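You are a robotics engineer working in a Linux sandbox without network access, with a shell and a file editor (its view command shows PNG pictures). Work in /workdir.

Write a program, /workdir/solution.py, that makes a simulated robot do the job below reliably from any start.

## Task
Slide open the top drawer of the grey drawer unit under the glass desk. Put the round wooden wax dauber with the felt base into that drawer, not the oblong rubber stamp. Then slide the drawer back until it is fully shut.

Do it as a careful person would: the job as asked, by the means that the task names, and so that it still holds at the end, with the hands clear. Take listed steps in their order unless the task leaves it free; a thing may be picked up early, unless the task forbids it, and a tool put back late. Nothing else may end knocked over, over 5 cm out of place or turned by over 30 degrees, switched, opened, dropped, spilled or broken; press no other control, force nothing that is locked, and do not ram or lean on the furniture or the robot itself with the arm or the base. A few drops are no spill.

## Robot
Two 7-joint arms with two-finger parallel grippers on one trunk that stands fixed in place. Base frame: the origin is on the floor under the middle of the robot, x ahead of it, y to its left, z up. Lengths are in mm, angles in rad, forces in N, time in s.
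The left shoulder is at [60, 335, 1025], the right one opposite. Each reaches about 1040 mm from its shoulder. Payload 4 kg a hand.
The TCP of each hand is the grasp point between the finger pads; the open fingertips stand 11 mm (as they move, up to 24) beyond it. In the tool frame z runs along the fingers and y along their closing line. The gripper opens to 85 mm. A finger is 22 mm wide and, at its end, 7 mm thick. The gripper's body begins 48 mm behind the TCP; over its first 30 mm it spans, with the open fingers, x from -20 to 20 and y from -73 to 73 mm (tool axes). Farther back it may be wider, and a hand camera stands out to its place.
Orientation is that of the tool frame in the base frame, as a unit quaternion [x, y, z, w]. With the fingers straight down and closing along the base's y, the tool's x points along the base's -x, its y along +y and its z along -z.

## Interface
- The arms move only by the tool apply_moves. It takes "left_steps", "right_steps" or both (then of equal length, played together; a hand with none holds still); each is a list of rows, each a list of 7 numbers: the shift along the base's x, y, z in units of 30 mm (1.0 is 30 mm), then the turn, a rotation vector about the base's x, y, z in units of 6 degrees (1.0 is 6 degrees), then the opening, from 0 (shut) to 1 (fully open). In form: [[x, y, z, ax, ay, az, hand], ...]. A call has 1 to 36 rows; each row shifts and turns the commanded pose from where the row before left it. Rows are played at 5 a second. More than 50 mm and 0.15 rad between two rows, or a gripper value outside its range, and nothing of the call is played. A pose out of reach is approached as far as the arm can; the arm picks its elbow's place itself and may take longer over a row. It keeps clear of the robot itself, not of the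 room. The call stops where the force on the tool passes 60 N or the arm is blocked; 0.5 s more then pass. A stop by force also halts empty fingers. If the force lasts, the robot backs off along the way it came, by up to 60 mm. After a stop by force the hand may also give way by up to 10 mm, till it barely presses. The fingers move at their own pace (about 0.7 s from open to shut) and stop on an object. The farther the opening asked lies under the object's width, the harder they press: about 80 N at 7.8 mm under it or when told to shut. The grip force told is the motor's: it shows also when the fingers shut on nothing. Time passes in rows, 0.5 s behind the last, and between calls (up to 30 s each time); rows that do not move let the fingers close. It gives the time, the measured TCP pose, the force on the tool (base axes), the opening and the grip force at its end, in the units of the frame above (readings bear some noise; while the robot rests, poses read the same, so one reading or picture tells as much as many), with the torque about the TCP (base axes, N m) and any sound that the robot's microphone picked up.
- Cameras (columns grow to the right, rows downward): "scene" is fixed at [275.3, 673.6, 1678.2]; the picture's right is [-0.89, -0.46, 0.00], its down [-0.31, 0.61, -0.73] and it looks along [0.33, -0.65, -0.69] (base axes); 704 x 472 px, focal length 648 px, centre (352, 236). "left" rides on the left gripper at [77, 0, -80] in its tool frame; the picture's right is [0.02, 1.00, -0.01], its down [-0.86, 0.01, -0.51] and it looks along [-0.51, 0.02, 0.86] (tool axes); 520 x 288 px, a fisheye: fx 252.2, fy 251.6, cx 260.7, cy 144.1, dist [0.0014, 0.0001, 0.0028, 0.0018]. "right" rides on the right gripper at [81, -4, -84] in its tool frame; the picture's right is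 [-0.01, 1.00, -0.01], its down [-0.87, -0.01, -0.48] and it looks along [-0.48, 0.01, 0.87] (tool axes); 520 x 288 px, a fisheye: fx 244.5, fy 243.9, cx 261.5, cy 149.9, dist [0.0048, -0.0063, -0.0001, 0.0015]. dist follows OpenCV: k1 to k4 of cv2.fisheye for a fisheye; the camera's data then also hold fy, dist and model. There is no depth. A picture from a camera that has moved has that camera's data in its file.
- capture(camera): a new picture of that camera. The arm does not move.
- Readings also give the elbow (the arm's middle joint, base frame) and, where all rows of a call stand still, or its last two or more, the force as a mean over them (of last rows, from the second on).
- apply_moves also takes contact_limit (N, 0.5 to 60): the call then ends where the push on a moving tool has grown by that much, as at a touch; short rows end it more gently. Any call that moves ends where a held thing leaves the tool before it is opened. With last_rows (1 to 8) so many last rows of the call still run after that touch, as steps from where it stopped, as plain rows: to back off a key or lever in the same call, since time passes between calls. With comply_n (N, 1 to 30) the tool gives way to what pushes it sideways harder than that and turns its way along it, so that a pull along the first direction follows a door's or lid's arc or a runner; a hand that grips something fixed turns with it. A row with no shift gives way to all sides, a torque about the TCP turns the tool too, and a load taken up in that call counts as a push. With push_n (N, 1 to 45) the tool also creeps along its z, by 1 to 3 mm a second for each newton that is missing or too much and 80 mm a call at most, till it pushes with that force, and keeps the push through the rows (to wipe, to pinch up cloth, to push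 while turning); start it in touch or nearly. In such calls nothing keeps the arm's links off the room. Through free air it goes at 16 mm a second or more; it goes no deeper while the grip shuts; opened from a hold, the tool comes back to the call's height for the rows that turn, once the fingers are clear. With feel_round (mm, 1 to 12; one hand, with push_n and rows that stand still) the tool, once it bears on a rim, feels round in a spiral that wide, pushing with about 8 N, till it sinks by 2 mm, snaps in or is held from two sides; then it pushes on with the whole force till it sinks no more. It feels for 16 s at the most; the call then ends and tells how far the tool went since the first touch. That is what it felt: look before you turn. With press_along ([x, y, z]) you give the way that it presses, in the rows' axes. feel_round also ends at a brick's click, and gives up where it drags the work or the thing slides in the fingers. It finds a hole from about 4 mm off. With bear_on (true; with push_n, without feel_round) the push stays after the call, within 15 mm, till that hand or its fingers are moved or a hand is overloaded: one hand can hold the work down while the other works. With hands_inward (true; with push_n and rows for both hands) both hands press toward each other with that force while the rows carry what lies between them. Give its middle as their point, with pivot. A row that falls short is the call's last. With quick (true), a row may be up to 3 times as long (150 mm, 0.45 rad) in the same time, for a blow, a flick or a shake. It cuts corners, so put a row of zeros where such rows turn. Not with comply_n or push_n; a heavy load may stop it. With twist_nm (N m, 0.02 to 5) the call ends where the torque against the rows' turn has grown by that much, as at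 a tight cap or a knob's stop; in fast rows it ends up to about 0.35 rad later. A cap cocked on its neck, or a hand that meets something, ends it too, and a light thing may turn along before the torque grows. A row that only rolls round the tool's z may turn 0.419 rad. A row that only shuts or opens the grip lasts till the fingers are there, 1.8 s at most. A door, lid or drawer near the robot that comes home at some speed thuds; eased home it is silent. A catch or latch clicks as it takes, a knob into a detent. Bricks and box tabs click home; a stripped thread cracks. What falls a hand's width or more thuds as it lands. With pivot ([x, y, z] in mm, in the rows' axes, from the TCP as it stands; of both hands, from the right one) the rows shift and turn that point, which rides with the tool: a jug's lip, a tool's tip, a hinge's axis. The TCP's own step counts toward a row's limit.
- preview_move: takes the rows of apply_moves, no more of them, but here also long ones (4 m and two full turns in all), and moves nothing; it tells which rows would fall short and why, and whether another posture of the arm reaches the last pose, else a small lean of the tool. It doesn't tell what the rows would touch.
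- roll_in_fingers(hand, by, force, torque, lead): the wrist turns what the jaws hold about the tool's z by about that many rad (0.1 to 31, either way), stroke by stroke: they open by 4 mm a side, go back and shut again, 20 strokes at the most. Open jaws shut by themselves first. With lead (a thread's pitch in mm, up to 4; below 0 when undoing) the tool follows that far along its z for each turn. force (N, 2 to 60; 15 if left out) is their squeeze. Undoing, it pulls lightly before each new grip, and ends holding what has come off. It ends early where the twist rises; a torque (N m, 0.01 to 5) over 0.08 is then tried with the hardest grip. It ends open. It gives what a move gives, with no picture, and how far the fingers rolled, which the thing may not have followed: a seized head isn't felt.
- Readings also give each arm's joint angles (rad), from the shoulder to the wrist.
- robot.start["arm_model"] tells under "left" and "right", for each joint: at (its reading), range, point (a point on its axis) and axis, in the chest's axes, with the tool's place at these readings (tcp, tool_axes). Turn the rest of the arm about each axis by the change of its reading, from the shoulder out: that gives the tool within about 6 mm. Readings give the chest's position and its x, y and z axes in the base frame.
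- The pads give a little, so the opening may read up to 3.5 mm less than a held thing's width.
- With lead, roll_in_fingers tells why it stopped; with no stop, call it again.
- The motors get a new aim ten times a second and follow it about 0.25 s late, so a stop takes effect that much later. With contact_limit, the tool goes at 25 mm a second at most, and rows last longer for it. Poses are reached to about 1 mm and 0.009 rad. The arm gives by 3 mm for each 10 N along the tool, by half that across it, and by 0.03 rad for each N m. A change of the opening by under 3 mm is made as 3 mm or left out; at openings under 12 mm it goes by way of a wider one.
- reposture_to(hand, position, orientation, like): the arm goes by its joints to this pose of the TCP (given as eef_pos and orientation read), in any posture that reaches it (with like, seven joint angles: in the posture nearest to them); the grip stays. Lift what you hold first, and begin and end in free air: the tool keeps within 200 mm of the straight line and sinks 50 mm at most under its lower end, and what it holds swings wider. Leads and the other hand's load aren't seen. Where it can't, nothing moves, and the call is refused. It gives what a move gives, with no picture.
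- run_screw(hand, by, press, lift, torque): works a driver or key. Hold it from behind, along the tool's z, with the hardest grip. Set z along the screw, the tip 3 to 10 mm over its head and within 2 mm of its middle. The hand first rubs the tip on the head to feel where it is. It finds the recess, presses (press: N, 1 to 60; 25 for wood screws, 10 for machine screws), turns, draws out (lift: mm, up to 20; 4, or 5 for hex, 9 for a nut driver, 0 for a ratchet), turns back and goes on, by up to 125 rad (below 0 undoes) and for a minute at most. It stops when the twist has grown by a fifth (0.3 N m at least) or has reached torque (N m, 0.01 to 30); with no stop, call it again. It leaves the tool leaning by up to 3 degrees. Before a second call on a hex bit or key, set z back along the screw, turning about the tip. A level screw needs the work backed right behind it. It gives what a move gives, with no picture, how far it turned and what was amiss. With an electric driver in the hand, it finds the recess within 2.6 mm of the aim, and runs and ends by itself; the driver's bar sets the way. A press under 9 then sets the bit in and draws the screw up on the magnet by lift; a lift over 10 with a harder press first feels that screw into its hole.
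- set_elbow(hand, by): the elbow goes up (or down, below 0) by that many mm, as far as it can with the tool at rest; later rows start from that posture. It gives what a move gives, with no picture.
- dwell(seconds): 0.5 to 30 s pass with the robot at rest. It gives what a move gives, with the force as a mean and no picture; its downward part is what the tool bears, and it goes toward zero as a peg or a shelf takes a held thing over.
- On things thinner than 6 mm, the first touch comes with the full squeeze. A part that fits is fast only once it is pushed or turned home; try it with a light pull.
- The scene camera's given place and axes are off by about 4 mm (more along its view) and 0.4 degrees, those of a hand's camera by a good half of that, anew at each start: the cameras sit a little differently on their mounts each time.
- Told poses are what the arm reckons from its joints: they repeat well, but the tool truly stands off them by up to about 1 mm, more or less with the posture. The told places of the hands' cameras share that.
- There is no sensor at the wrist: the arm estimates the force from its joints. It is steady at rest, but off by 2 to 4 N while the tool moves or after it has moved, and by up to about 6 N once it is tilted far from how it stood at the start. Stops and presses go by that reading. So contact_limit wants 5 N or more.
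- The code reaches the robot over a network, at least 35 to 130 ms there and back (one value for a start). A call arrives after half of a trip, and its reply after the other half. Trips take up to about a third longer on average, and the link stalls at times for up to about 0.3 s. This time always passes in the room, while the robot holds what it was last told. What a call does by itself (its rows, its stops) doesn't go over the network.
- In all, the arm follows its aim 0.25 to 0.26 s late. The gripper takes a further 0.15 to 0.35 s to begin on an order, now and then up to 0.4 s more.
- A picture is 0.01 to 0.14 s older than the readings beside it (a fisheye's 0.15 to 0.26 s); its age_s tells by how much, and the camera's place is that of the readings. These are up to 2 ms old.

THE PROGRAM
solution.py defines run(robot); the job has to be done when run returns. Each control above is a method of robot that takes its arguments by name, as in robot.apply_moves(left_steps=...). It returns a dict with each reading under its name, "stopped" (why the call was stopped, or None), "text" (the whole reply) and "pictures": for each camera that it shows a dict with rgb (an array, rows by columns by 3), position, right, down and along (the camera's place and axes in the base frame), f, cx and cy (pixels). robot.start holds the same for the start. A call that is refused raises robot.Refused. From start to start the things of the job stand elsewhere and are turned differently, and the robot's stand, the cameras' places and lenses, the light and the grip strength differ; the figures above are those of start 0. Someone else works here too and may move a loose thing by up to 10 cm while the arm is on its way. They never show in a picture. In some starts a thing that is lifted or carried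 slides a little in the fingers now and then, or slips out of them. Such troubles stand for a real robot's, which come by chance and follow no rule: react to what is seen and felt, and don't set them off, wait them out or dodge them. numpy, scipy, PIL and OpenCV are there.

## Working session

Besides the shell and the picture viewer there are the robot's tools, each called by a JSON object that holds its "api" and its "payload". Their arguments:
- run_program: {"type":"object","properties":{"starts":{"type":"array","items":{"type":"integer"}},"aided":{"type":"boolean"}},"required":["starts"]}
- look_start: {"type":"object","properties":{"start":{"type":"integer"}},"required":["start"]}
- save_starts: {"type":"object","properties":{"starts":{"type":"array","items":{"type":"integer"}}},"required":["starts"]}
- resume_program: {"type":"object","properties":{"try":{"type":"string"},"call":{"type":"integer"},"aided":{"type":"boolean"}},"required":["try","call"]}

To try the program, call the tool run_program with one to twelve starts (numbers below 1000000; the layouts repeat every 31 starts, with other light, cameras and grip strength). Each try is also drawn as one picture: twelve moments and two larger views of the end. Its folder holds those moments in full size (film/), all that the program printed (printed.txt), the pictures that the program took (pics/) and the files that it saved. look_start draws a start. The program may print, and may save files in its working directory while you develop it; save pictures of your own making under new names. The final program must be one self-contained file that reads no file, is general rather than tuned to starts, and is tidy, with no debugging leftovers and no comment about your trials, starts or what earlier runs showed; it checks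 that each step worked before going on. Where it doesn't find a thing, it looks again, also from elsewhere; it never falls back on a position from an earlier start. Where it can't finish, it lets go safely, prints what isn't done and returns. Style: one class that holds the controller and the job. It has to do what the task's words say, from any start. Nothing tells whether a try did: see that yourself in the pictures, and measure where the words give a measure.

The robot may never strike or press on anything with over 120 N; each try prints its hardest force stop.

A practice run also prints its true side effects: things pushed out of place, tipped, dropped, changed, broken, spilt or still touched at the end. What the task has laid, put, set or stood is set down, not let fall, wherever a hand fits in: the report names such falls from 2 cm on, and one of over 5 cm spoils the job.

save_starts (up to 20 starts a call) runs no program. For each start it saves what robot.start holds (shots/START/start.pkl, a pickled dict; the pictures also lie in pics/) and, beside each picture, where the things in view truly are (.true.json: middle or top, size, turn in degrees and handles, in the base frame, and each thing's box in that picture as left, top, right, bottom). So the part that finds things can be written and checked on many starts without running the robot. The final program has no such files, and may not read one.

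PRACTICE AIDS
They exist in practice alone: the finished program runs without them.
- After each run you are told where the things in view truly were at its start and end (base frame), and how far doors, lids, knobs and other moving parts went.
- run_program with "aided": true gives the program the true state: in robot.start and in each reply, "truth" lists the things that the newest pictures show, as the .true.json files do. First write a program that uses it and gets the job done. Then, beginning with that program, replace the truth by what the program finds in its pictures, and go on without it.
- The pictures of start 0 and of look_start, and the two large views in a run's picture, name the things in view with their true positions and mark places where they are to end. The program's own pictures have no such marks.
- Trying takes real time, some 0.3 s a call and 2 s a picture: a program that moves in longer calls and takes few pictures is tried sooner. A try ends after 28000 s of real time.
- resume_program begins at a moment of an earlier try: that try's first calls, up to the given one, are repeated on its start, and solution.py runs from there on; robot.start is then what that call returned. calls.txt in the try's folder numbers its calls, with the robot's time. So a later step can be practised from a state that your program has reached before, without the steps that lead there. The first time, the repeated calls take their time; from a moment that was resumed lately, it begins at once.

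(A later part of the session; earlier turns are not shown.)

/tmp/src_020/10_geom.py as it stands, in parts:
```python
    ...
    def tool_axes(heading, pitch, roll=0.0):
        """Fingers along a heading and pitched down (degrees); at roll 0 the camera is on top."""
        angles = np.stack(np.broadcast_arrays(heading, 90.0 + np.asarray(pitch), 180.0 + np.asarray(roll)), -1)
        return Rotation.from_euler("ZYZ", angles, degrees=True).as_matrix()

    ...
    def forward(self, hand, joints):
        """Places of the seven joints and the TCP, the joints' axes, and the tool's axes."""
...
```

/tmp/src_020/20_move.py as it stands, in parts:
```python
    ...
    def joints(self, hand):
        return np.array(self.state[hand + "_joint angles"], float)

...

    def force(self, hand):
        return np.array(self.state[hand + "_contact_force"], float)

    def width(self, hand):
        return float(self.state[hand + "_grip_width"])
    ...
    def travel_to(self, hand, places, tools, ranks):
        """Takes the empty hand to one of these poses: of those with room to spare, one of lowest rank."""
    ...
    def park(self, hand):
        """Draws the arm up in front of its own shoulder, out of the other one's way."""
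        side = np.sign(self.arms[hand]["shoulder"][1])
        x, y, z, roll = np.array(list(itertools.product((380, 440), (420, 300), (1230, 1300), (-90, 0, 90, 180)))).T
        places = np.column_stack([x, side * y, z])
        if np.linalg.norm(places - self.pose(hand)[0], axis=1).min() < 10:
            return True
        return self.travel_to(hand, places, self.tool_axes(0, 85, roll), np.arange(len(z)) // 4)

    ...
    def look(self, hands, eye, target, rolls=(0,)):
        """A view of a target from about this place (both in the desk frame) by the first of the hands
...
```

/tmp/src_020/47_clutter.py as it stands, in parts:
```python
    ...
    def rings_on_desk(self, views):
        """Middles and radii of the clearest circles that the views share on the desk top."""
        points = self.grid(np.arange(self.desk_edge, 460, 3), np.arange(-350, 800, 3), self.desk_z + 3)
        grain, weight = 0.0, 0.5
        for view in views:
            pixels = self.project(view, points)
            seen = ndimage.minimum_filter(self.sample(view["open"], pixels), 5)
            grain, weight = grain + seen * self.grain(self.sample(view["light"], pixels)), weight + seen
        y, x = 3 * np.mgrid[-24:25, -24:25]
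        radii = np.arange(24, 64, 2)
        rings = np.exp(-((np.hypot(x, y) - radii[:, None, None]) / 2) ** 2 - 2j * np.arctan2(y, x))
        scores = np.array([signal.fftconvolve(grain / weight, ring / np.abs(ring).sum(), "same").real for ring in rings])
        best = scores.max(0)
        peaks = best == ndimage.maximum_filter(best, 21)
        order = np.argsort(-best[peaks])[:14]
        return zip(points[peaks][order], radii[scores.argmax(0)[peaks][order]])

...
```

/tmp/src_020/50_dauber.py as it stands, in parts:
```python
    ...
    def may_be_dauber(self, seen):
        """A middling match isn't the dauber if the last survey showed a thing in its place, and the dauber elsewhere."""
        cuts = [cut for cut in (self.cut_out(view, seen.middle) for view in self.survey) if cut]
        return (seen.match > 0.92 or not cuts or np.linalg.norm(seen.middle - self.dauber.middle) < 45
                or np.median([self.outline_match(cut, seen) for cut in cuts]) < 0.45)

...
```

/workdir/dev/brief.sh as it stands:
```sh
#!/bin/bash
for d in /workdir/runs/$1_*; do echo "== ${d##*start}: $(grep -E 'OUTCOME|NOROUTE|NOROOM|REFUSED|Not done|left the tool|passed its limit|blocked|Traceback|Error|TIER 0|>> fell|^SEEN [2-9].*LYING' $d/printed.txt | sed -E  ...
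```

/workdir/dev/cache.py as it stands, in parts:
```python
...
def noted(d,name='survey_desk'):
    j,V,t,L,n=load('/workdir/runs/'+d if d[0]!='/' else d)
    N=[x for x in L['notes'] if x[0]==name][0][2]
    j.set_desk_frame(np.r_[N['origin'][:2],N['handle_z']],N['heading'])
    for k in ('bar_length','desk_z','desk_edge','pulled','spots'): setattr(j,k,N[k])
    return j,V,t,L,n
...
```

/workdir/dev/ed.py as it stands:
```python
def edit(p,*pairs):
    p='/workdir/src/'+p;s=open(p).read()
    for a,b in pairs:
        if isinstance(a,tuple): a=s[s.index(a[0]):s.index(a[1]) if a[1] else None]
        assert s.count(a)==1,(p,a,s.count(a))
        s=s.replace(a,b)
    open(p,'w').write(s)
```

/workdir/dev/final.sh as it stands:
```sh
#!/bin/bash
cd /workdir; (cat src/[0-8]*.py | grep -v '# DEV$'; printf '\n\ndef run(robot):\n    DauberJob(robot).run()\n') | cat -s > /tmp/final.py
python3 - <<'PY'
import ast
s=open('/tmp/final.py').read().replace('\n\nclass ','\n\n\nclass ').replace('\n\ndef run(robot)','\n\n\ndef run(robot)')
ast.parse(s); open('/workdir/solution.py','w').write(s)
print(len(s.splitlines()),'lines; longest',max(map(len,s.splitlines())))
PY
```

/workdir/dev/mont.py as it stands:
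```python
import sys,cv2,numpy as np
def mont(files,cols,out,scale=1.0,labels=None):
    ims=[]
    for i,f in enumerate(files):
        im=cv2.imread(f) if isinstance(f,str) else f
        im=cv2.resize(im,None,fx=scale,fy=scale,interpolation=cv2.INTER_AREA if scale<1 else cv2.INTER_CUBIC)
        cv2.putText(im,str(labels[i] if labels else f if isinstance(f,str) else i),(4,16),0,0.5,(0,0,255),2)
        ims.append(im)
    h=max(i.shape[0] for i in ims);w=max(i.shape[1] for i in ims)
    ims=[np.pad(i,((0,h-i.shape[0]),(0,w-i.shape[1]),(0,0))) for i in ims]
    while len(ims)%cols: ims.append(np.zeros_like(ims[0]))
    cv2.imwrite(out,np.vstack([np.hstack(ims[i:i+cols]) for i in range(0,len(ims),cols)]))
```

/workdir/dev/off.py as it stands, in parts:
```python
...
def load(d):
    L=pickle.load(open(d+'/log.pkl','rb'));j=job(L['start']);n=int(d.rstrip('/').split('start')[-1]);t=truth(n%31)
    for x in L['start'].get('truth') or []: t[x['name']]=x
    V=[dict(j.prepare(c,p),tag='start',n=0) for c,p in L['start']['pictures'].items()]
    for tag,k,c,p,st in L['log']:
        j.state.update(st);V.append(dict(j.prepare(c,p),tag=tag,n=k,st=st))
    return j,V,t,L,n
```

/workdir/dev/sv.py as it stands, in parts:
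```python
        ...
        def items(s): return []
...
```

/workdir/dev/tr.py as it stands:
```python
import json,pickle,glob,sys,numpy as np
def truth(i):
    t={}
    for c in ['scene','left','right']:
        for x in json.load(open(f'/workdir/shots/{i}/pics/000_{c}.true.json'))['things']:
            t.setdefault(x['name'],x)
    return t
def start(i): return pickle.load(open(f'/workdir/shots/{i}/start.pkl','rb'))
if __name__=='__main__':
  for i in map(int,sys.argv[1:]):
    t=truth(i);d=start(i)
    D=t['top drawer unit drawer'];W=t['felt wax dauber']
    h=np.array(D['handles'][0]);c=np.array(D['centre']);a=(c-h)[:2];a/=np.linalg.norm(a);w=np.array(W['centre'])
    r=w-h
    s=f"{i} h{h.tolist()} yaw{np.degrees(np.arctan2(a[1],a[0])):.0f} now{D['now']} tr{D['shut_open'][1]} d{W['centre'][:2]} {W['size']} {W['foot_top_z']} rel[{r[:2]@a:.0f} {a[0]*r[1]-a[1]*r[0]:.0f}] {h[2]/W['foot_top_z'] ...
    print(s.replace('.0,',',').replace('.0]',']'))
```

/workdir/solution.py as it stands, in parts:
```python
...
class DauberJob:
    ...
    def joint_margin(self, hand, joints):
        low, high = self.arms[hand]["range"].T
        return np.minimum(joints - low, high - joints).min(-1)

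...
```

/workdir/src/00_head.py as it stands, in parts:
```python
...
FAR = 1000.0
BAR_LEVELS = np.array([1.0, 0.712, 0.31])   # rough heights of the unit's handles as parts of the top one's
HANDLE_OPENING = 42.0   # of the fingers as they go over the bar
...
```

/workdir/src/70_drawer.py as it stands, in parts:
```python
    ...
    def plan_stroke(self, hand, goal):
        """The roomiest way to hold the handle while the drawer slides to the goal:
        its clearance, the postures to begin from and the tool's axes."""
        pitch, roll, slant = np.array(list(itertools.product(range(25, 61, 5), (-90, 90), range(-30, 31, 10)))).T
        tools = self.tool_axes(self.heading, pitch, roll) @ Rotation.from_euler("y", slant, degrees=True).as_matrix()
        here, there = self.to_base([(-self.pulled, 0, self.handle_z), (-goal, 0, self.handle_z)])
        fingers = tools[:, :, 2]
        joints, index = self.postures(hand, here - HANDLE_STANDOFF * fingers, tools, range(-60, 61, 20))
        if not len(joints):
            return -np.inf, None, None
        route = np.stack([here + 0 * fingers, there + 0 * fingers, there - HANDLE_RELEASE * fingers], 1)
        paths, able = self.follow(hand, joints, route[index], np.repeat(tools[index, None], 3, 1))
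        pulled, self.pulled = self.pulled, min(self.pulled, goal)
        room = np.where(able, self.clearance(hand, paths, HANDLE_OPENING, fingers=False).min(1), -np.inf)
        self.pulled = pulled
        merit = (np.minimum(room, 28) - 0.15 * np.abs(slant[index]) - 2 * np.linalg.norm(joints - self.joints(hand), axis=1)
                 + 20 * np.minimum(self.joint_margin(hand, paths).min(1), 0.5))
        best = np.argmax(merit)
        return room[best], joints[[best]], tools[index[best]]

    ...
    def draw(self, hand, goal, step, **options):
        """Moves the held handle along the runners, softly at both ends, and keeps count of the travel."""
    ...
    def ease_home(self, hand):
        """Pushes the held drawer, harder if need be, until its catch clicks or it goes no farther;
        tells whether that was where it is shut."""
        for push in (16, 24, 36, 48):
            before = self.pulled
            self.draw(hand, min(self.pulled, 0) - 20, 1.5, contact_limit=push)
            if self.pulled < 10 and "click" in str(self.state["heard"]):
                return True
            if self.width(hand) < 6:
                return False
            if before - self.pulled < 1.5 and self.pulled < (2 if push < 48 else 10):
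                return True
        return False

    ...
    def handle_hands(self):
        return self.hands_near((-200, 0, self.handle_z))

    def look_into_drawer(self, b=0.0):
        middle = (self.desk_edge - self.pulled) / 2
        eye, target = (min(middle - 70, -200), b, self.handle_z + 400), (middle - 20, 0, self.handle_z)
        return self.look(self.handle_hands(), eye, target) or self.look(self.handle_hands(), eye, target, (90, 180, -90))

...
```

View /workdir/runs/020_start197/film.png

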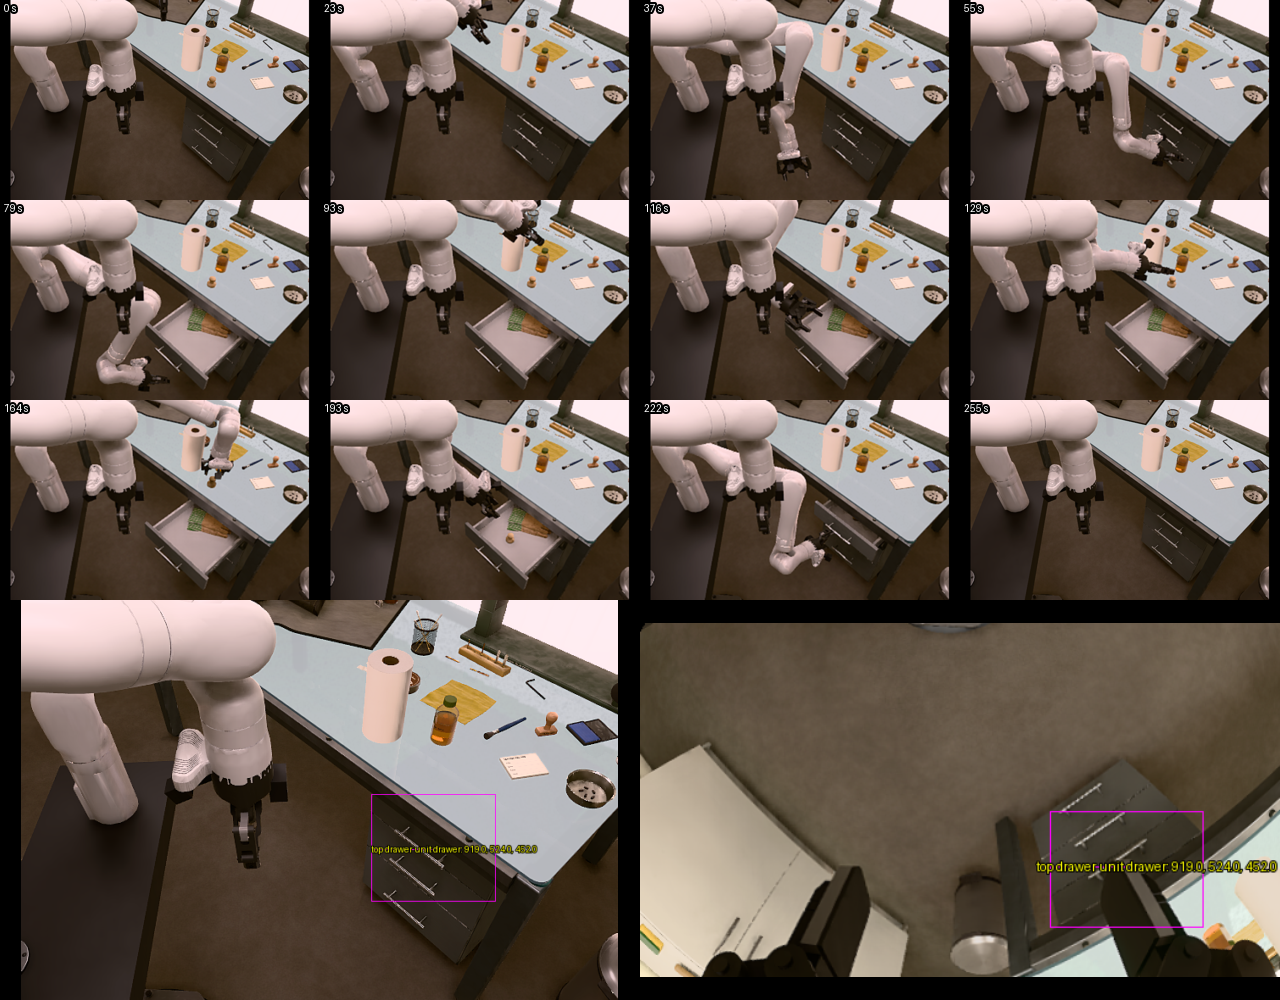

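```bash
cd /workdir/dev && cat off.py | head -40; python3 - <<'E'
import pickle,glob,numpy as np
for d in sorted(glob.glob('/workdir/shots/*'),key=lambda s:int(s.split('/')[-1])%31):
    s=pickle.load(open(d+'/start.pkl','rb'))
    print(d.split('/')[-1],int(d.split('/')[-1])%31,np.round(s['pictures']['scene']['position']),s['right_eef_pos'],s['left_eef_pos'])
s=pickle.load(open('/workdir/runs/020_start197/log.pkl','rb'))['start'];print(np.round(s['pictures']['scene']['position']),s['right_eef_pos'],s['left_eef_pos'])
E
```

```text
import sys,glob,pickle,time;sys.path.insert(0,'/workdir/dev')
from tr import *
from mont import *
exec(''.join(open(f).read() for f in sorted(glob.glob('/workdir/src/[0-8]*.py'))))
np.set_printoptions(precision=2,suppress=True,linewidth=220)
class Rb: pass
def job(st):
    r=Rb();r.start=st;return DauberJob(r)
def true_handle(t):
    D=t['top drawer unit drawer'];H=np.array(D['handles'][0]);a=np.array(D['centre'])-H
    return H,np.degrees(np.arctan2(a[1],a[0]))
def load(d):
    L=pickle.load(open(d+'/log.pkl','rb'));j=job(L['start']);n=int(d.rstrip('/').split('start')[-1]);t=truth(n%31)
    for x in L['start'].get('truth') or []: t[x['name']]=x
    V=[dict(j.prepare(c,p),tag='start',n=0) for c,p in L['start']['pictures'].items()]
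    for tag,k,c,p,st in L['log']:
        j.state.update(st);V.append(dict(j.prepare(c,p),tag=tag,n=k,st=st))
    return j,V,t,L,n
0 0 [ 275.  674. 1678.] [398.4, -229.3, 1136.5] [432.1, 155.7, 1119.6]
31 0 [ 196. 1022. 1817.] [338.8, -163.9, 1188.3] [349.1, 140.1, 1156.8]
32 1 [ 446.  940. 1819.] [530.7, -333.2, 973.7] [528.5, 129.2, 1000.4]
1 1 [  49. -600. 1607.] [524.2, -410.5, 1033.4] [531.3, 116.5, 990.0]
64 2 [ -97. -856. 2321.] [395.5, -234.9, 1107.7] [443.9, 120.2, 1043.6]
33 2 [ 216. -926. 1414.] [455.5, -296.9, 1032.9] [454.4, 67.1, 1055.1]
2 2 [  -31. -1085.  1624.] [474.0, -265.9, 1076.9] [451.3, 87.1, 1113.6]
3 3 [ 390.  570. 1597.] [482.2, -377.5, 948.7] [449.2, 99.1, 1040.1]
65 3 [ -348. -1142.  1985.] [559.8, -337.7, 956.7] [526.1, 137.8, 945.7]
34 3 [  58. -928. 1306.] [479.7, -369.9, 1040.5] [454.4, 72.3, 1040.3]
35 4 [ 202. -689. 1634.] [441.1, -129.1, 1095.8] [418.1, 191.5, 1116.5]
4 4 [ 306. -793. 1590.] [429.9, -162.6, 1105.1] [430.0, 163.1, 1084.0]
5 5 [ -11. -818. 1792.] [558.8, -353.4, 1009.0] [533.2, 102.2, 964.1]
36 5 [ -39. 1282. 1738.] [505.4, -383.0, 1037.3] [444.9, 116.3, 1035.3]
6 6 [ 158.  772. 1614.] [499.4, -214.2, 1000.9] [427.7, 167.9, 1072.4]
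37 6 [ 379. -911. 1440.] [516.9, -168.3, 975.9] [473.9, 265.6, 1031.1]
7 7 [ 111. 1029. 1772.] [491.3, -232.3, 1029.4] [440.7, 131.6, 1059.3]
8 8 [ 262.  732. 1406.] [373.2, -268.5, 1124.8] [455.1, 67.5, 1060.3]
1000 8 [ 298.  747. 1381.] [490.2, -418.3, 1054.3] [538.0, 76.1, 1022.0]
9 9 [ 112.  935. 1430.] [432.1, -158.9, 1057.2] [491.6, 231.7, 1069.7]
1001 9 [ 316.  958. 1550.] [417.0, -195.8, 1143.9] [422.2, 181.4, 1153.1]
133 9 [ 368.  873. 1671.] [443.3, -122.2, 1115.8] [418.4, 190.6, 1140.3]
1002 10 [ 732. -327. 1285.] [371.8, 56.2, 887.5] [512.9, 550.5, 997.3]
41 10 [ 639. -305. 1360.] [376.1, 7.7, 966.8] [349.4, 513.2, 946.2]
10 10 [1006. -864. 1744.] [373.6, 44.7, 913.4] [502.9, 559.1, 997.9]
42 11 [ 426. -528. 1306.] [459.5, 2.7, 954.0] [441.9, 628.3, 947.3]
11 11 [ 555. -870. 1458.] [375.4, 31.6, 929.7] [399.7, 536.6, 988.8]
1003 11 [ 458. -705. 1687.] [374.3, 40.1, 935.4] [510.0, 526.7, 996.6]
1004 12 [  178. -1164.  1939.] [451.6, -434.6, 1126.9] [455.6, 63.7, 1095.0]
12 12 [ -26. -990. 1403.] [428.9, -457.8, 1063.2] [541.2, 51.2, 1072.6]
1005 13 [  25. -825. 2045.] [409.3, -210.7, 1126.1] [442.1, 124.9, 1075.2]
13 13 [  300. -1063.  1483.] [437.1, -323.7, 1082.6] [453.3, 76.1, 1098.4]
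1006 14 [ 459. -871. 2114.] [434.0, -149.8, 1144.0] [429.5, 163.5, 1108.8]
14 14 [ 317. -920. 1520.] [433.1, -154.7, 1141.7] [412.8, 203.7, 1102.8]
15 15 [ 164. -641. 1710.] [420.0, -187.8, 1092.7] [364.5, 93.8, 1152.8]
1007 15 [ 182. -918. 1458.] [471.5, -271.7, 1088.0] [435.3, 147.0, 1105.5]
1008 16 [  119. -1066.  1841.] [401.0, -225.2, 1100.1] [437.5, 140.7, 1053.2]
16 16 [  87.  643. 1555.] [479.2, -257.8, 1075.2] [447.4, 105.4, 1072.3]
1009 17 [  430. -1058.  1750.] [431.5, -159.7, 1067.2] [476.1, 263.1, 1029.3]
17 17 [ 238.  984. 1401.] [525.9, -135.8, 1011.9] [490.1, 235.6, 1062.8]
1010 18 [  64.  734. 1402.] [486.9, -241.8, 988.7] [430.5, 159.8, 1062.7]
18 18 [ 380. -693. 1762.] [464.9, -281.5, 1028.8] [530.1, 122.1, 991.6]
19 19 [ -84. -954. 1913.] [412.1, -354.0, 1113.4] [455.3, 61.7, 1125.9]
1011 19 [ 303.  737. 1510.] [493.9, -408.1, 1029.2] [373.7, 44.9, 1047.7]
1012 20 [ 380.  603. 1822.] [397.6, -232.9, 1180.9] [364.0, 95.4, 1136.8]
144 20 [ 567.  932. 1491.] [326.2, -186.2, 1183.2] [359.2, 112.3, 1143.0]
20 20 [ 470.  814. 1643.] [401.6, -224.2, 1131.2] [364.8, 89.4, 1169.9]
21 21 [ 169. -640. 1637.] [437.9, -140.5, 1116.5] [431.2, 158.2, 1141.5]
1013 21 [ 120.  811. 1545.] [432.8, -154.9, 1092.9] [421.5, 184.2, 1150.0]
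22 22 [ 236.  692. 1492.] [582.1, -203.0, 934.2] [520.8, 154.6, 980.9]
1014 22 [   34. -1192.  2045.] [499.7, -214.1, 975.0] [564.3, 273.2, 940.2]
23 23 [ 527. -798. 1570.] [373.5, 52.0, 1015.5] [488.4, 572.3, 1005.6]
1015 23 [ 524. -381. 1529.] [375.7, 30.6, 1045.0] [453.4, 600.6, 1027.1]
1016 24 [ 458. -488. 1381.] [459.5, 23.7, 893.0] [341.4, 509.4, 965.4]
24 24 [ 831. -513. 1283.] [372.6, 51.9, 991.9] [343.5, 487.3, 892.1]
25 25 [  41. 1045. 1541.] [507.6, -194.4, 984.7] [519.9, 283.2, 961.3]
1017 25 [ 321. 1049.  999.] [523.9, -143.5, 972.3] [575.9, 273.5, 958.5]
26 26 [-428.  542. 1457.] [459.3, 9.0, 945.2] [484.5, 565.2, 988.6]
27 27 [ 294.  776. 1870.] [501.8, -356.9, 1010.2] [452.8, 80.6, 1077.5]
28 28 [  -4.  821. 1344.] [509.5, -190.4, 1046.5] [522.6, 149.7, 962.0]
29 29 [ 100. 1014. 1672.] [497.2, -218.9, 1009.0] [503.3, 205.4, 1039.4]
30 30 [ 343.  891. 1367.] [570.9, -259.6, 958.5] [587.9, 217.6, 908.0]
[ 436. -373. 1515.] [371.1, 60.9, 968.7] [508.4, 555.5, 1009.3]
```

```bash
cd /workdir/dev && python3 - <<'E'
from ed import edit
edit('20_move.py',("""        x, y, z, roll = np.array(list(itertools.product((380, 440), (420, 300), (1230, 1300), (-90, 0, 90, 180)))).T
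        places = np.column_stack([x, side * y, z])
""","""        ranks = np.repeat(np.arange(len(PARKING)), 4)
        places = PARKING[ranks] * [1, side, 1]
"""),
("        return self.travel_to(hand, places, self.tool_axes(0, 85, roll), np.arange(len(z)) // 4)","        return self.travel_to(hand, places, self.tool_axes(0, 85, np.resize((-90, 0, 90, 180), len(ranks))), ranks)"))
edit('00_head.py',("BAR_LEVELS =","""PARKING = np.array([(380, 420, 1230), (380, 420, 1300), (380, 300, 1230), (380, 300, 1300),   # of the left TCP,
                    (440, 420, 1230), (440, 300, 1300), (300, 620, 1080), (380, 120, 1230)])  # the best first
BAR_LEVELS ="""))
E
cat > t_park.py <<'E'
from cache import *
j,V,t,L,n=noted('020_start197')
j.state=dict(L['start']);j.pulled=0
def swing(hand,goal,stride=1):
    p=j.forward(hand,goal)[0][7];j.state[hand+'_joint angles']=goal;j.state[hand+'_eef_pos']=p;return True
j.swing=swing
for cam in ([436,-373,1515],[524,-381,1529],[426,-528,1306],[458,-488,1381],[639,-305,1360],[300,-300,1500],[400,-250,1400]):
    j.state=dict(L['start']);j.robot.start['pictures']['scene']['position']=cam
    print(cam,j.park('right'),np.round(j.state['right_eef_pos']))
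E
python3 t_park.py
```

```text
[436, -373, 1515] True [ 300. -620. 1080.]
[524, -381, 1529] True [ 380. -420. 1230.]
[426, -528, 1306] True [ 380. -300. 1230.]
[458, -488, 1381] True [ 380. -300. 1230.]
[639, -305, 1360] True [ 380. -420. 1230.]
[300, -300, 1500] True [ 300. -620. 1080.]
[400, -250, 1400] True [ 380. -420. 1230.]
```

```bash
cd /workdir && bash dev/final.sh && grep -n 'dbg\|DEV\|print(' solution.py; awk 'length>120{print FILENAME": "FNR": "length}' solution.py; python3 -m pyflakes solution.py; python3 -m pycodestyle --max-line-length=120 solution.py; python3 - <<'E'
import ast,re,collections
s=open('/workdir/solution.py').read();t=ast.parse(s)
for n in ast.walk(t):
    if isinstance(n,ast.FunctionDef):
        if len(re.findall(r'\b'+n.name+r'\b',s))<2: print('unused fn',n.name)
        st=collections.Counter(x.id for x in ast.walk(n) if isinstance(x,ast.Name) and isinstance(x.ctx,ast.Store))
        ld={x.id for x in ast.walk(n) if isinstance(x,ast.Name) and isinstance(x.ctx,ast.Load)}
        for k in list(st)+[a.arg for a in n.args.args]:
            if k not in ld and k!='_': print('unused var',n.name,k)
for n in t.body:
    if isinstance(n,ast.Assign):
        k=n.targets[0].id
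        if len(re.findall(r'\b'+k+r'\b',s))<2: print('unused const',k)
print([k for k,c in collections.Counter(n.name for n in t.body[-2].body if isinstance(n,ast.FunctionDef)).items() if c>1])
E
```

```text
1361 lines; longest 124
1345:            print(f"Not done: {otherwise_left} ({trouble}).")
solution.py: 699: 121
solution.py: 880: 121
solution.py: 929: 124
solution.py: 1009: 121
unused fn __init__
unused fn force
unused var bar_guesses line
[]
python3.13: No module named pyflakes
python3.13: No module named pycodestyle
```

```bash
cd /workdir/dev && python3 - <<'E'
from ed import edit
edit('20_move.py',("""    def force(self, hand):
        return np.array(self.state[hand + "_contact_force"], float)

""",""))
edit('47_clutter.py',("""        scores = np.array([signal.fftconvolve(grain / weight, ring / np.abs(ring).sum(), "same").real for ring in rings])
""","""        rings /= np.abs(rings).sum((1, 2), keepdims=True)
        scores = np.array([signal.fftconvolve(grain / weight, ring, "same").real for ring in rings])
"""))
edit('50_dauber.py',("""A middling match isn't the dauber if the last survey showed a thing in its place, and the dauber elsewhere.""","""Not a middling match where the last survey showed a thing already, with the dauber elsewhere."""))
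edit('70_drawer.py',("""        merit = (np.minimum(room, 28) - 0.15 * np.abs(slant[index]) - 2 * np.linalg.norm(joints - self.joints(hand), axis=1)
                 + 20 * np.minimum(self.joint_margin(hand, paths).min(1), 0.5))
""","""        merit = (np.minimum(room, 28) + 20 * np.minimum(self.joint_margin(hand, paths).min(1), 0.5)
                 - 0.15 * np.abs(slant[index]) - 2 * np.linalg.norm(joints - self.joints(hand), axis=1))
"""),
("""        middle = (self.desk_edge - self.pulled) / 2
        eye""","""        hands, middle = self.handle_hands(), (self.desk_edge - self.pulled) / 2
        eye"""),
("""self.look(self.handle_hands(), eye, target) or self.look(self.handle_hands(), eye, target, (90, 180, -90))""","""self.look(hands, eye, target) or self.look(hands, eye, target, (90, 180, -90))"""))
E
cd ..; bash dev/final.sh; grep -n -B2 -A2 -e '# ------' solution.py | grep -v '^--$' | cut -c1-100; sed -n 1,72p solution.py
```

```text
1359 lines; longest 120
69-        self.clutter = None         # corner and distance field of the things on the desk
70-
71:    # ------------------------------------------------------------------ geometry
72-
73-    @staticmethod
99-        return np.linalg.norm(np.maximum(outside, 0), axis=-1) + np.minimum(outside.max(-1), 0)
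100-
101:    # ------------------------------------------------------------------ the arms' kinematics
102-
103-    def load_arm(self, hand):
192-        return np.stack(path, 1), able
193-
194:    # ------------------------------------------------------------------ clearances
195-
196-    def balls(self, hand, joints, opening, fingers=True):
262-        return (np.minimum(gap, own_post.reshape(gap.shape)) - radii).min(-1)
263-
264:    # ------------------------------------------------------------------ moving
265-
266-    @staticmethod
390-        return []
391-
392:    # ------------------------------------------------------------------ cameras
393-
394-    def capture(self, camera):
468-        return mean
469-
470:    # ------------------------------------------------------------------ finding the drawers
471-
472-    def bar_contrast(self, view, middles, headings, lengths):
625-        return float(outs[np.argmax(score)]) if score.max() > 0.05 else None
626-
627:    # ------------------------------------------------------------------ the desk and what stand
628-
629-    def grid(self, a, b, z):
766-            field = np.minimum(field, gap)
767-        self.clutter = np.array([a[0], b[0], self.desk_z]), field
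768:    # ------------------------------------------------------------------ finding the dauber
769-
770-    def warm_spots(self, views, low, high, z):
908-        return False
909-
910:    # ------------------------------------------------------------------ working the drawer
911-
912-    def plan_stroke(self, hand, goal):
1051-        return 9 * (ndimage.binary_erosion(bare, iterations=2) & (votes >= np.maximum(0.7 * see
1052-
1053:    # ------------------------------------------------------------------ moving the dauber
1054-
1055-    def grasp_point(self, tools):
1245-        return bool(views and self.find_dauber(views, (60 - self.pulled, -190), (120, 190), flo
1246-
1247:    # ------------------------------------------------------------------ the job
1248-
1249-    def get_bearings(self):
"""Opens the top drawer under the desk, puts the wax dauber into it and shuts it again.

Lengths are in mm. Besides the base frame there is the desk frame (a, b, z): its origin lies on
the floor under the middle of the shut top drawer's handle, a runs into the desk and b to the left.
"""
import collections
import itertools

import cv2
import numpy as np
from scipy import ndimage, optimize, signal
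from scipy.spatial import distance
from scipy.spatial.transform import Rotation

HANDS = ("left", "right")
UP = np.array([0.0, 0.0, 1.0])
FULL_OPENING = 85.0
CAMERA_SQUINT = Rotation.from_euler("y", 30, degrees=True).as_matrix()   # from a hand camera's view to its tool
TALLEST_THING = 290.0   # kept free over any part of the desk that has not been surveyed
VOXEL = 6.0             # of the map of the things on the desk
FAR = 1000.0
PARKING = np.array([(380, 420, 1230), (380, 420, 1300), (380, 300, 1230), (380, 300, 1300),   # of the left TCP,
                    (440, 420, 1230), (440, 300, 1300), (300, 620, 1080), (380, 120, 1230)])  # the best first
BAR_LEVELS = np.array([1.0, 0.712, 0.31])   # rough heights of the unit's handles as parts of the top one's
HANDLE_OPENING = 42.0   # of the fingers as they go over the bar
HANDLE_STANDOFF = 80.0  # the hand begins this far from the bar
HANDLE_RELEASE = 45.0   # and draws back this far from it
OPEN_REACH = 270.0      # how far the handle is drawn out beyond the desk's edge
FLOOR_LEVEL = 0.95      # the rough height of the drawer's floor as a part of its handle's; the rest is felt
DRAWER_WALL = 0.87      # half the drawer's inner width as a part of its handle's length
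HOVER = 100.0           # the hand begins this far from the dauber
FRONT_STATIONS = ((50, 20), (50, 250), (50, 480))                   # a and b of the views down on the desk
OTHER_STATIONS = ((230, 380), (230, 130), (100, -150), (100, 700))
DAUBER_LEVELS = np.array([0.0, 0.24, 0.42, 0.58, 0.75, 0.9, 1.0])   # its turned shape: parts of its height
DAUBER_RADII = np.array([0.89, 1.0, 0.46, 0.46, 0.72, 0.69, 0.25])  # and, at these, of its base's radius

Sighting = collections.namedtuple("Sighting", "middle axis radius height match")
Transfer = collections.namedtuple("Transfer", "merit room hand joints places tools")


class DauberJob:
    """The controller of both arms and the job that it does with them."""

    class Stuck(Exception):
        """A step can't be done."""

    def __init__(self, robot):
        self.robot = robot
        self.state = dict(robot.start)
        self.opening = {hand: FULL_OPENING for hand in HANDS}
        self.random = np.random.default_rng(0)
        self.arms = {}
        for hand in HANDS:
            self.load_arm(hand)
        self.overview = [self.prepare(*shot) for shot in robot.start["pictures"].items()]
        self.origin = None          # desk frame: origin, axes as columns, heading in degrees
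        self.axes = None
        self.heading = None
        self.handle_z = None
        self.bar_length = None
        self.desk_z = None
        self.desk_edge = None       # a of the glass's front edge
        self.pulled = 0.0           # how far the drawer stands out
        self.runners = None         # the way that it slides in, once that has been felt
        self.drawer_view = None     # the view into it once it was open
        self.spots = None           # bare places on its floor, as a and b
        self.survey = []            # the latest views of the desk top
        self.dauber = None          # its latest sighting
        self.clutter = None         # corner and distance field of the things on the desk

    # ------------------------------------------------------------------ geometry
```

```bash
cd /workdir && echo >> src/47_clutter.py && bash dev/mk.sh full
```

```text
(no output)
```

{"api": "run_program", "payload": {"starts": [200,201,202,203,204,205,209,210,211,213]}}

```text
start 200: the program ran to its end; ended at 345 s after 114 calls; force stops 0; side effects: none; picture: runs/021_start200/film.png
truly, at the start (base frame, mm): top drawer unit drawer middle [1026.0, -55.0, 504.0], slid to 0.0 (shut 0.0, open 510.0); felt wax dauber middle [755.0, 308.0, 844.0], turned 54.0 degrees
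truly, at the end (base frame, mm): top drawer unit drawer middle [1026.0, -55.0, 504.0], slid to 0.1 (shut 0.0, open 510.0)
truly, parts that move: top drawer unit drawer slides from 0 (shut) to 510 (open) mm: 0 at the start, 0 to 283.1 on the way, 0.1 at the end; middle drawer unit drawer slides from 0 (shut) to 510 (open) mm: 0 at the start, 0 to 0 on the way, 0 at the end

start 201: the program ran to its end; ended at 356 s after 115 calls; force stops 0; side effects: none; picture: runs/021_start201/film.png
truly, at the start (base frame, mm): top drawer unit drawer middle [1010.0, -118.0, 531.0], slid to 0.0 (shut 0.0, open 455.0); felt wax dauber middle [744.0, 106.0, 851.0], turned -164.0 degrees; bath concentrate bottle cap middle [773.0, 240.0, 969.0], turned -84.0 degrees; bath concentrate bottle middle [773.0, 240.0, 899.0], turned -84.0 degrees
truly, at the end (base frame, mm): top drawer unit drawer middle [1010.0, -118.0, 531.0], slid to 0.0 (shut 0.0, open 455.0); felt wax dauber middle [950.0, -34.0, 544.0], turned 173.0 degrees
truly, parts that move: top drawer unit drawer slides from 0 (shut) to 455 (open) mm: 0 at the start, 0 to 304.7 on the way, 0 at the end; middle drawer unit drawer slides from 0 (shut) to 455 (open) mm: 0 at the start, 0 to 0 on the way, 0 at the end

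start 202: the program ran to its end; ended at 244 s after 83 calls; force stops 0; side effects: none; picture: runs/021_start202/film.png
truly, at the start (base frame, mm): top drawer unit drawer middle [1002.0, -73.0, 515.0], slid to 0.0 (shut 0.0, open 479.0); felt wax dauber middle [796.0, -26.0, 849.0], turned -14.0 degrees
truly, at the end (base frame, mm): top drawer unit drawer middle [1002.0, -73.0, 515.0], slid to 0.0 (shut 0.0, open 479.0); felt wax dauber middle [934.0, -25.0, 530.0], turned -10.0 degrees
truly, parts that move: top drawer unit drawer slides from 0 (shut) to 479 (open) mm: 0 at the start, 0 to 312.9 on the way, 0 at the end; middle drawer unit drawer slides from 0 (shut) to 479 (open) mm: 0 at the start, 0 to 0 on the way, 0 at the end

start 203: the program ran to its end; ended at 298 s after 97 calls; force stops 0; side effects: none; picture: runs/021_start203/film.png
truly, at the start (base frame, mm): top drawer unit drawer middle [986.0, -16.0, 478.0], slid to 0.0 (shut 0.0, open 442.0); felt wax dauber middle [758.0, 359.0, 776.0], turned 72.0 degrees; bath concentrate bottle cap middle [843.0, 232.0, 883.0], turned 86.0 degrees
truly, at the end (base frame, mm): top drawer unit drawer middle [986.0, -16.0, 478.0], slid to 0.0 (shut 0.0, open 442.0); felt wax dauber middle [938.0, -49.0, 493.0], turned 63.0 degrees
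truly, parts that move: top drawer unit drawer slides from 0 (shut) to 442 (open) mm: 0 at the start, 0 to 293.4 on the way, 0 at the end; middle drawer unit drawer slides from 0 (shut) to 442 (open) mm: 0 at the start, 0 to 0 on the way, 0 at the end; bottom drawer unit drawer slides from 0 (shut) to 442 (open) mm: 0 at the start, 0 to 0 on the way, 0 at the end

start 204: the program ran to its end; ended at 352 s after 116 calls; force stops 0; side effects: none; picture: runs/021_start204/film.png
truly, at the start (base frame, mm): top drawer unit drawer middle [1027.0, -116.0, 496.0], slid to 0.0 (shut 0.0, open 502.0); felt wax dauber middle [773.0, 54.0, 768.0], turned -150.0 degrees
truly, at the end (base frame, mm): top drawer unit drawer middle [1027.0, -116.0, 496.0], slid to 0.0 (shut 0.0, open 502.0); felt wax dauber middle [971.0, -58.0, 508.0], turned -161.0 degrees
truly, parts that move: top drawer unit drawer slides from 0 (shut) to 502 (open) mm: 0 at the start, 0 to 293.1 on the way, 0 at the end; middle drawer unit drawer slides from 0 (shut) to 502 (open) mm: 0 at the start, 0 to 0 on the way, 0 at the end

start 205: the program ran to its end; ended at 249 s after 88 calls; force stops 0; side effects: none; picture: runs/021_start205/film.png
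truly, at the start (base frame, mm): top drawer unit drawer middle [1023.0, -237.0, 494.0], slid to 0.0 (shut 0.0, open 514.0); felt wax dauber middle [894.0, 31.0, 813.0], turned 19.0 degrees
truly, at the end (base frame, mm): top drawer unit drawer middle [1023.0, -237.0, 494.0], slid to 0.1 (shut 0.0, open 514.0); felt wax dauber middle [963.0, -179.0, 508.0], turned -20.0 degrees
truly, parts that move: top drawer unit drawer slides from 0 (shut) to 514 (open) mm: 0 at the start, 0 to 295.2 on the way, 0.1 at the end; middle drawer unit drawer slides from 0 (shut) to 514 (open) mm: 0 at the start, 0 to 0 on the way, 0 at the end

start 209: the program ran to its end; ended at 374 s after 127 calls; force stops 0; side effects: none; picture: runs/021_start209/film.png
truly, at the start (base frame, mm): top drawer unit drawer middle [864.0, 551.0, 494.0], slid to 0.0 (shut 0.0, open 392.0); felt wax dauber middle [707.0, 632.0, 762.0], turned 94.0 degrees; bore oil refill bottle cap middle [539.0, 651.0, 866.0], turned 94.0 degrees; bore oil refill bottle middle [539.0, 651.0, 804.0], turned 94.0 degrees; bath concentrate bottle cap middle [607.0, 762.0, 866.0], turned 104.0 degrees; kitchen roll middle [767.0, 423.0, 849.0], turned -5.0 degrees; bath concentrate bottle middle [607.0, 762.0, 804.0], turned 104.0 degrees
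truly, at the end (base frame, mm): top drawer unit drawer middle [864.0, 551.0, 494.0], slid to 0.0 (shut 0.0, open 392.0)
truly, parts that move: top drawer unit drawer slides from 0 (shut) to 392 (open) mm: 0 at the start, 0 to 320.4 on the way, 0 at the end; middle drawer unit drawer slides from 0 (shut) to 392 (open) mm: 0 at the start, 0 to 0 on the way, 0 at the end; bottom drawer unit drawer slides from 0 (shut) to 392 (open) mm: 0 at the start, 0 to 0 on the way, 0 at the end

start 210: the program ran to its end; ended at 271 s after 93 calls; force stops 0; side effects: none; picture: runs/021_start210/film.png
truly, at the start (base frame, mm): top drawer unit drawer middle [780.0, 622.0, 445.0], slid to 0.0 (shut 0.0, open 448.0); felt wax dauber middle [592.0, 484.0, 690.0], turned 40.0 degrees; kitchen roll middle [636.0, 670.0, 768.0], turned -113.0 degrees; kitchen roll middle [743.0, 542.0, 768.0], turned 27.0 degrees; stock wax tin lid middle [591.0, 885.0, 686.0], turned -77.0 degrees; stock wax tin middle [591.0, 885.0, 676.0], turned -77.0 degrees; gun cloth middle [732.0, 818.0, 666.0], its own corners [[627.0, 812.0, 666.0], [735.0, 716.0, 667.0], [833.0, 823.0, 666.0], [724.0, 919.0, 667.0]], 100% lying open; cleaning patch middle [486.0, 943.0, 666.0], its own corners [[455.0, 956.0, 668.0], [508.0, 917.0, 666.0], [518.0, 930.0, 666.0], [465.0, 969.0, 666.0]], 100% lying open; lens brush middle [839.0, 705.0, 672.0], turned 138.0 degrees; cleaning patch middle [509.0, 962.0, 666.0], its own corners [[481.0, 981.0, 666.0], [525.0, 931.0, 666.0], [537.0, 942.0, 666.0], [494.0, 991.0, 667.0]], 100% lying open
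truly, at the end (base frame, mm): top drawer unit drawer middle [780.0, 622.0, 445.0], slid to 0.0 (shut 0.0, open 448.0)
truly, parts that move: top drawer unit drawer slides from 0 (shut) to 448 (open) mm: 0 at the start, 0 to 292.5 on the way, 0 at the end; middle drawer unit drawer slides from 0 (shut) to 448 (open) mm: 0 at the start, 0 to 0 on the way, 0 at the end; bottom drawer unit drawer slides from 0 (shut) to 448 (open) mm: 0 at the start, 0 to 0 on the way, 0 at the end

start 211: the program ran to its end; ended at 324 s after 111 calls; force stops 0; side effects: none; picture: runs/021_start211/film.png
truly, at the start (base frame, mm): top drawer unit drawer middle [994.0, -19.0, 450.0], slid to 0.0 (shut 0.0, open 409.0); felt wax dauber middle [806.0, 140.0, 702.0], turned -102.0 degrees; kitchen roll middle [913.0, 296.0, 781.0], turned -127.0 degrees
truly, at the end (base frame, mm): top drawer unit drawer middle [994.0, -19.0, 450.0], slid to 0.1 (shut 0.0, open 409.0); felt wax dauber middle [962.0, -60.0, 463.0], turned -146.0 degrees
truly, parts that move: top drawer unit drawer slides from 0 (shut) to 409 (open) mm: 0 at the start, 0 to 326.1 on the way, 0.1 at the end; middle drawer unit drawer slides from 0 (shut) to 409 (open) mm: 0 at the start, 0 to 0 on the way, 0 at the end; bottom drawer unit drawer slides from 0 (shut) to 409 (open) mm: 0 at the start, 0 to 0 on the way, 0 at the end

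start 213: the program ran to its end; ended at 256 s after 85 calls; force stops 0; side effects: none; picture: runs/021_start213/film.png
truly, at the start (base frame, mm): top drawer unit drawer middle [1037.0, -123.0, 490.0], slid to 0.0 (shut 0.0, open 450.0); felt wax dauber middle [814.0, 48.0, 769.0], turned 93.0 degrees
truly, at the end (base frame, mm): top drawer unit drawer middle [1037.0, -123.0, 490.0], slid to 0.5 (shut 0.0, open 450.0); felt wax dauber middle [986.0, -44.0, 502.0], turned 95.0 degrees
truly, parts that move: top drawer unit drawer slides from 0 (shut) to 450 (open) mm: 0 at the start, 0 to 297.5 on the way, 0.5 at the end; middle drawer unit drawer slides from 0 (shut) to 450 (open) mm: 0 at the start, 0 to 0 on the way, 0 at the end; bottom drawer unit drawer slides from 0 (shut) to 450 (open) mm: 0 at the start, 0 to 0 on the way, 0 at the end
```

```bash
cd /workdir && bash dev/brief.sh 021; for s in 200 209; do echo == $s; grep -v '^ *$' runs/021_start$s/printed.txt | sed -n '/>> transfer_dauber/,/>> shut/p' | grep -v 'repos' | cut -c1-230 | head -60; done;  grep -A8 'STROKE.*stop 0' runs/021_start213/printed.txt | cut -c1-230
```

```text
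== 200: SLIP[649.6, -52.2, 583.8];lost;>> fell_into_drawer 83;
== 201: missed;stowed;
== 202: stowed;
== 203: stowed;
== 204: missed;stowed;
== 205: stowed;
== 209: missed;stowed;
== 210: stowed;
== 211: stowed;
== 213: stowed;
== 200
>> transfer_dauber 46
TIER 1 5
PLAN left 76 288 merit 109 [40.26 38.89 22.39  0.44] [292  62 180] 19.0 
PLAN left 76 236 merit 111 [41.86 46.55 25.63  0.58] [32 68  0] -145.0 [[20, 380, 864], [12, 376, 892], [37, 180, 892], [-58, 32, 892], [-105, 27, 892]]
PLAN right 160 593 merit 93 [34.14 48.56 15.91  0.5 ] [64 26  0] -21.0 
PLAN right 160 276 merit 104 [54.44 62.64 20.91  0.47] [52 38  0] -36.0 [[20, 380, 864], [12, 370, 892], [31, 206, 892], [-35, 60, 892], [-90, 60, 892]]
>> take_dauber 50
   # 51 apply left 175.4 n2 [726.6, 289.6, 958.0] F [1.5, 0.1, -0.1] w 60.4 el [ 325.  206. 1327.]  
CLOSE 0.98 [-0.98 -2.    0.71]
   # 53 apply left 178.6 n12 [742.7, 301.9, 904.5] F [2.1, -1.0, 0.7] w 60.4 el [ 353.  209. 1301.]  
CLOSE 0.97 [0.23 0.28 0.72]
   # 55 apply left 181.2 n9 [755.2, 308.7, 862.3] F [1.7, -0.5, 0.9] w 60.4 el [ 373.  211. 1280.]  
CLOSE 0.96 [0.52 0.06 0.04]
   # 57 apply left 183.2 n2 [755.2, 308.8, 862.8] F [1.5, -0.4, 1.3] w 33.2 el [ 373.  211. 1280.]  
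>> carry 57
   # 58 apply left 184.3 n3 [746.9, 303.3, 890.4] F [2.4, 0.0, 1.0] w 33.2 el [ 359.  209. 1295.]  
   # 59 apply left 187.2 n11 [784.2, 110.8, 891.2] F [1.7, -0.4, 0.8] w 33.2 el [ 384.  132. 1206.]  
   # 60 apply left 190.0 n11 [699.3, -44.4, 891.4] F [2.0, 0.7, 0.9] w 33.2 el [ 326.  129. 1282.]  
   # 61 apply left 192.0 n7 [650.1, -51.2, 891.4] F [1.5, 0.7, 1.9] w 33.2 el [ 335.  188. 1310.]  
   # 62 apply left 196.0 n18 [649.6, -52.2, 583.8] F [1.1, 1.0, 0.6] w 0.0 el [ 431.  157. 1121.] stopped in row 18 (left hand): the held thing left the tool; the commanded pose is now the 
   # 63 apply left 197.0 n2 [649.6, -52.3, 583.7] F [0.7, 0.9, 0.7] w 0.0 el [ 431.  157. 1121.]  
   # 64 apply left 198.7 n2 [649.7, -52.3, 583.9] F [0.8, 0.9, 0.7] w 60.4 el [ 431.  157. 1122.]  
   # 65 apply left 200.2 n4 [649.7, -52.0, 614.0] F [1.2, 0.7, 1.2] w 60.4 el [ 425.  160. 1147.]  
   # 66 apply left 202.6 n9 [649.0, -52.5, 813.6] F [2.3, 0.0, 0.7] w 60.4 el [ 363.  183. 1277.]  
OUTCOME lost
>> survey_desk 66
SEEN 3 [([-45.0, 243.0, 865.0], '', 0.77)]
SEEN 6 []
>> fell_into_drawer 83
>> shut_drawer 98
== 209
>> transfer_dauber 51
TIER 1 5
PLAN left 154 846 merit 102 [37.99 25.13 18.34  0.32] [20 62  0] -126.0 
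PLAN left 154 279 merit 121 [37.95 24.15 29.97  0.42] [20 62  0] -139.0 [[143, 164, 779], [132, 169, 809], [-22, 135, 809], [-142, 56, 809], [-138, 24, 809]]
>> take_dauber 58
   # 59 apply left 188.8 n2 [689.5, 625.3, 877.3] F [0.2, -0.9, -0.5] w 61.6 el [ 275.  569. 1297.]  
CLOSE 0.99 [-1.72  0.57 -0.42]
   # 61 apply left 192.2 n12 [698.1, 627.7, 823.3] F [-0.6, -0.6, 0.9] w 61.6 el [ 301.  572. 1271.]  
CLOSE 0.35 [  6.42   1.11 -11.59]
   # 63 apply left 194.0 n4 [689.7, 625.9, 876.8] F [-0.2, 0.0, 0.4] w 61.6 el [ 275.  566. 1299.]  
OUTCOME missed
>> survey_desk 63
SEEN 3 [([374.0, -70.0, 767.0], '', 0.8), ([117.0, 221.0, 761.0], '', 0.98)]
SEEN 6 [([117.0, 221.0, 763.0], '', 0.98)]
>> transfer_dauber 82
TIER 1 5
PLAN left 125 690 merit 113 [19.43 20.6  22.96  0.58] [128  90 180] 131.0 
PLAN left 125 300 merit 127 [27.3  27.46 31.61  0.62] [320  90   0] 145.0 [[117, 221, 780], [117, 221, 808], [47, 165, 808], [-54, 90, 808], [-159, -24, 808]]
>> take_dauber 91
   # 92 apply left 279.3 n2 [650.5, 656.6, 880.0] F [-1.0, -0.6, -0.4] w 61.6 el [ 375.  511. 1237.]  
CLOSE 0.97 [-1.46  0.88  0.74]
   # 94 apply left 282.6 n12 [649.9, 656.6, 823.9] F [-0.5, 0.4, 2.1] w 61.6 el [ 382.  518. 1220.]  
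CLOSE 1.0 [-0.11 -0.   -0.26]
   # 96 apply left 285.3 n9 [648.1, 656.7, 778.7] F [-0.1, 1.0, 1.1] w 61.6 el [ 390.  521. 1203.]  
CLOSE 0.98 [-0.35  0.51 -0.24]
   # 98 apply left 287.5 n2 [648.4, 656.5, 779.3] F [-0.2, 1.0, 1.3] w 33.1 el [ 389.  521. 1204.]  
>> carry 98
   # 99 apply left 288.7 n3 [648.3, 656.4, 807.3] F [-0.8, 1.0, -1.0] w 33.1 el [ 385.  516. 1216.]  
   # 100 apply left 290.7 n7 [637.0, 569.2, 808.4] F [-0.5, 0.2, -0.5] w 33.1 el [ 370.  489. 1261.]  
   # 101 apply left 293.0 n8 [611.6, 445.6, 807.5] F [-1.0, 0.0, -0.8] w 33.1 el [ 358.  430. 1304.]  
   # 102 apply left 295.4 n9 [610.1, 288.7, 807.3] F [-0.6, 0.7, 0.3] w 33.1 el [ 368.  343. 1311.]  
   # 103 apply left 298.9 n14 [610.7, 290.4, 560.7] F [-0.4, 1.0, 0.4] w 33.1 el [ 463.  331. 1145.]  
>> set_down 103
   # 104 apply left 302.4 n31 [610.7, 290.8, 533.0] F [-1.7, 0.7, 2.5] w 32.4 el [ 470.  331. 1120.] stopped in row 14 (left hand): the force on the tool changed by as much as was asked; the  
   # 105 apply left 303.7 n19 [611.0, 290.7, 533.0] F [-1.7, 0.9, 0.7] w 32.4 el [ 470.  331. 1120.] stopped in row 3 (left hand): the force on the tool changed by as much as was asked; the c 
   # 106 apply left 305.4 n2 [610.6, 290.7, 533.0] F [-1.7, 1.0, 1.4] w 60.8 el [ 470.  331. 1120.]  
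   # 107 apply left 306.8 n4 [609.7, 290.4, 563.3] F [-0.3, 0.9, 0.5] w 60.8 el [ 463.  333. 1147.]  
   # 108 apply left 308.9 n7 [610.7, 291.0, 736.8] F [0.4, 0.5, 1.0] w 60.8 el [ 400.  345. 1273.]  
SEEN 1 [([-160.0, -26.0, 516.0], '', 0.99)]
OUTCOME stowed
>> shut_drawer 111
STROKE right 297 stop 0 room 15 [ 0.63 -0.17 -0.75]
   # 72 apply right 216.6 n2 [450.5, -123.2, 561.5] F [0.5, 3.9, 2.0] w 41.5 el [ 222.   54. 1080.]  
   # 73 apply right 221.1 n19 [499.7, -135.7, 504.5] F [1.9, 1.9, 0.7] w 41.5 el [ 265.   38. 1024.]  
   # 74 apply right 222.7 n2 [500.8, -135.4, 505.5] F [4.0, 4.2, 3.4] w 11.2 el [ 264.   38. 1025.]  
   # 75 apply right 228.7 n27 [777.1, -128.1, 505.4] F [2.1, -0.8, 5.9] w 11.2 el [364. -45. 965.]  
   # 76 apply right 233.4 n30 [796.7, -127.7, 505.5] F [1.3, 1.3, 3.5] w 11.2 el [371. -56. 953.] stopped in row 20 (right hand): the force on the tool changed by as much as was asked; the ['heard: click']
   # 77 apply right 235.0 n2 [797.6, -127.8, 505.1] F [2.0, 1.6, 0.1] w 41.5 el [372. -57. 953.]  
   # 78 apply right 236.5 n4 [769.0, -120.7, 538.9] F [0.4, 3.4, 1.0] w 41.5 el [ 361.  -37. 1003.]  
   # 79 apply right 238.2 n2 [769.0, -121.1, 538.5] F [0.5, 3.4, 1.4] w 85.2 el [ 361.  -37. 1003.]  
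```

```bash
cd /workdir/dev && python3 - <<'E'
from ed import edit
edit('70_drawer.py',("""            if self.pulled < 10 and "click" in str(self.state["heard"]):
""","""            if self.pulled < 10 and "click" in str(self.state["heard"]):
                self.draw(hand, self.pulled - 12, 1.5, contact_limit=14)
"""),("""        \"\"\"Pushes the held drawer, harder if need be, until its catch clicks or it goes no farther;
        tells whether that was where it is shut.\"\"\"""","""        \"\"\"Presses the held drawer against its stop, harder only until its catch has clicked;
        tells whether that stop was felt where the drawer is shut.\"\"\""""))
E
cat > v6.py <<'E'
import sys,glob,cv2,numpy as np,json,os
from mont import mont
# the picture(s) taken just before the drawer was shut, and the last one
I=[];lab=[]
for d in sorted(glob.glob('/workdir/runs/%s_*'%sys.argv[1])):
    P=sorted(glob.glob(d+'/pics/*.png'))
    for p in P[-int(sys.argv[2]):]:
        I.append(cv2.resize(cv2.imread(p),(390,216)));lab.append(d.split('start')[-1]+' '+os.path.basename(p)[:-4])
mont(I,4,'/workdir/dev/o.png',1.0,lab)
E
python3 v6.py 021 2; ls ../runs/021_start200/pics | tail
```

```text
116_right.json
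116_right.png
119_right.json
119_right.png
123_right.json
123_right.png
126_right.json
126_right.png
141_right.json
141_right.png
```

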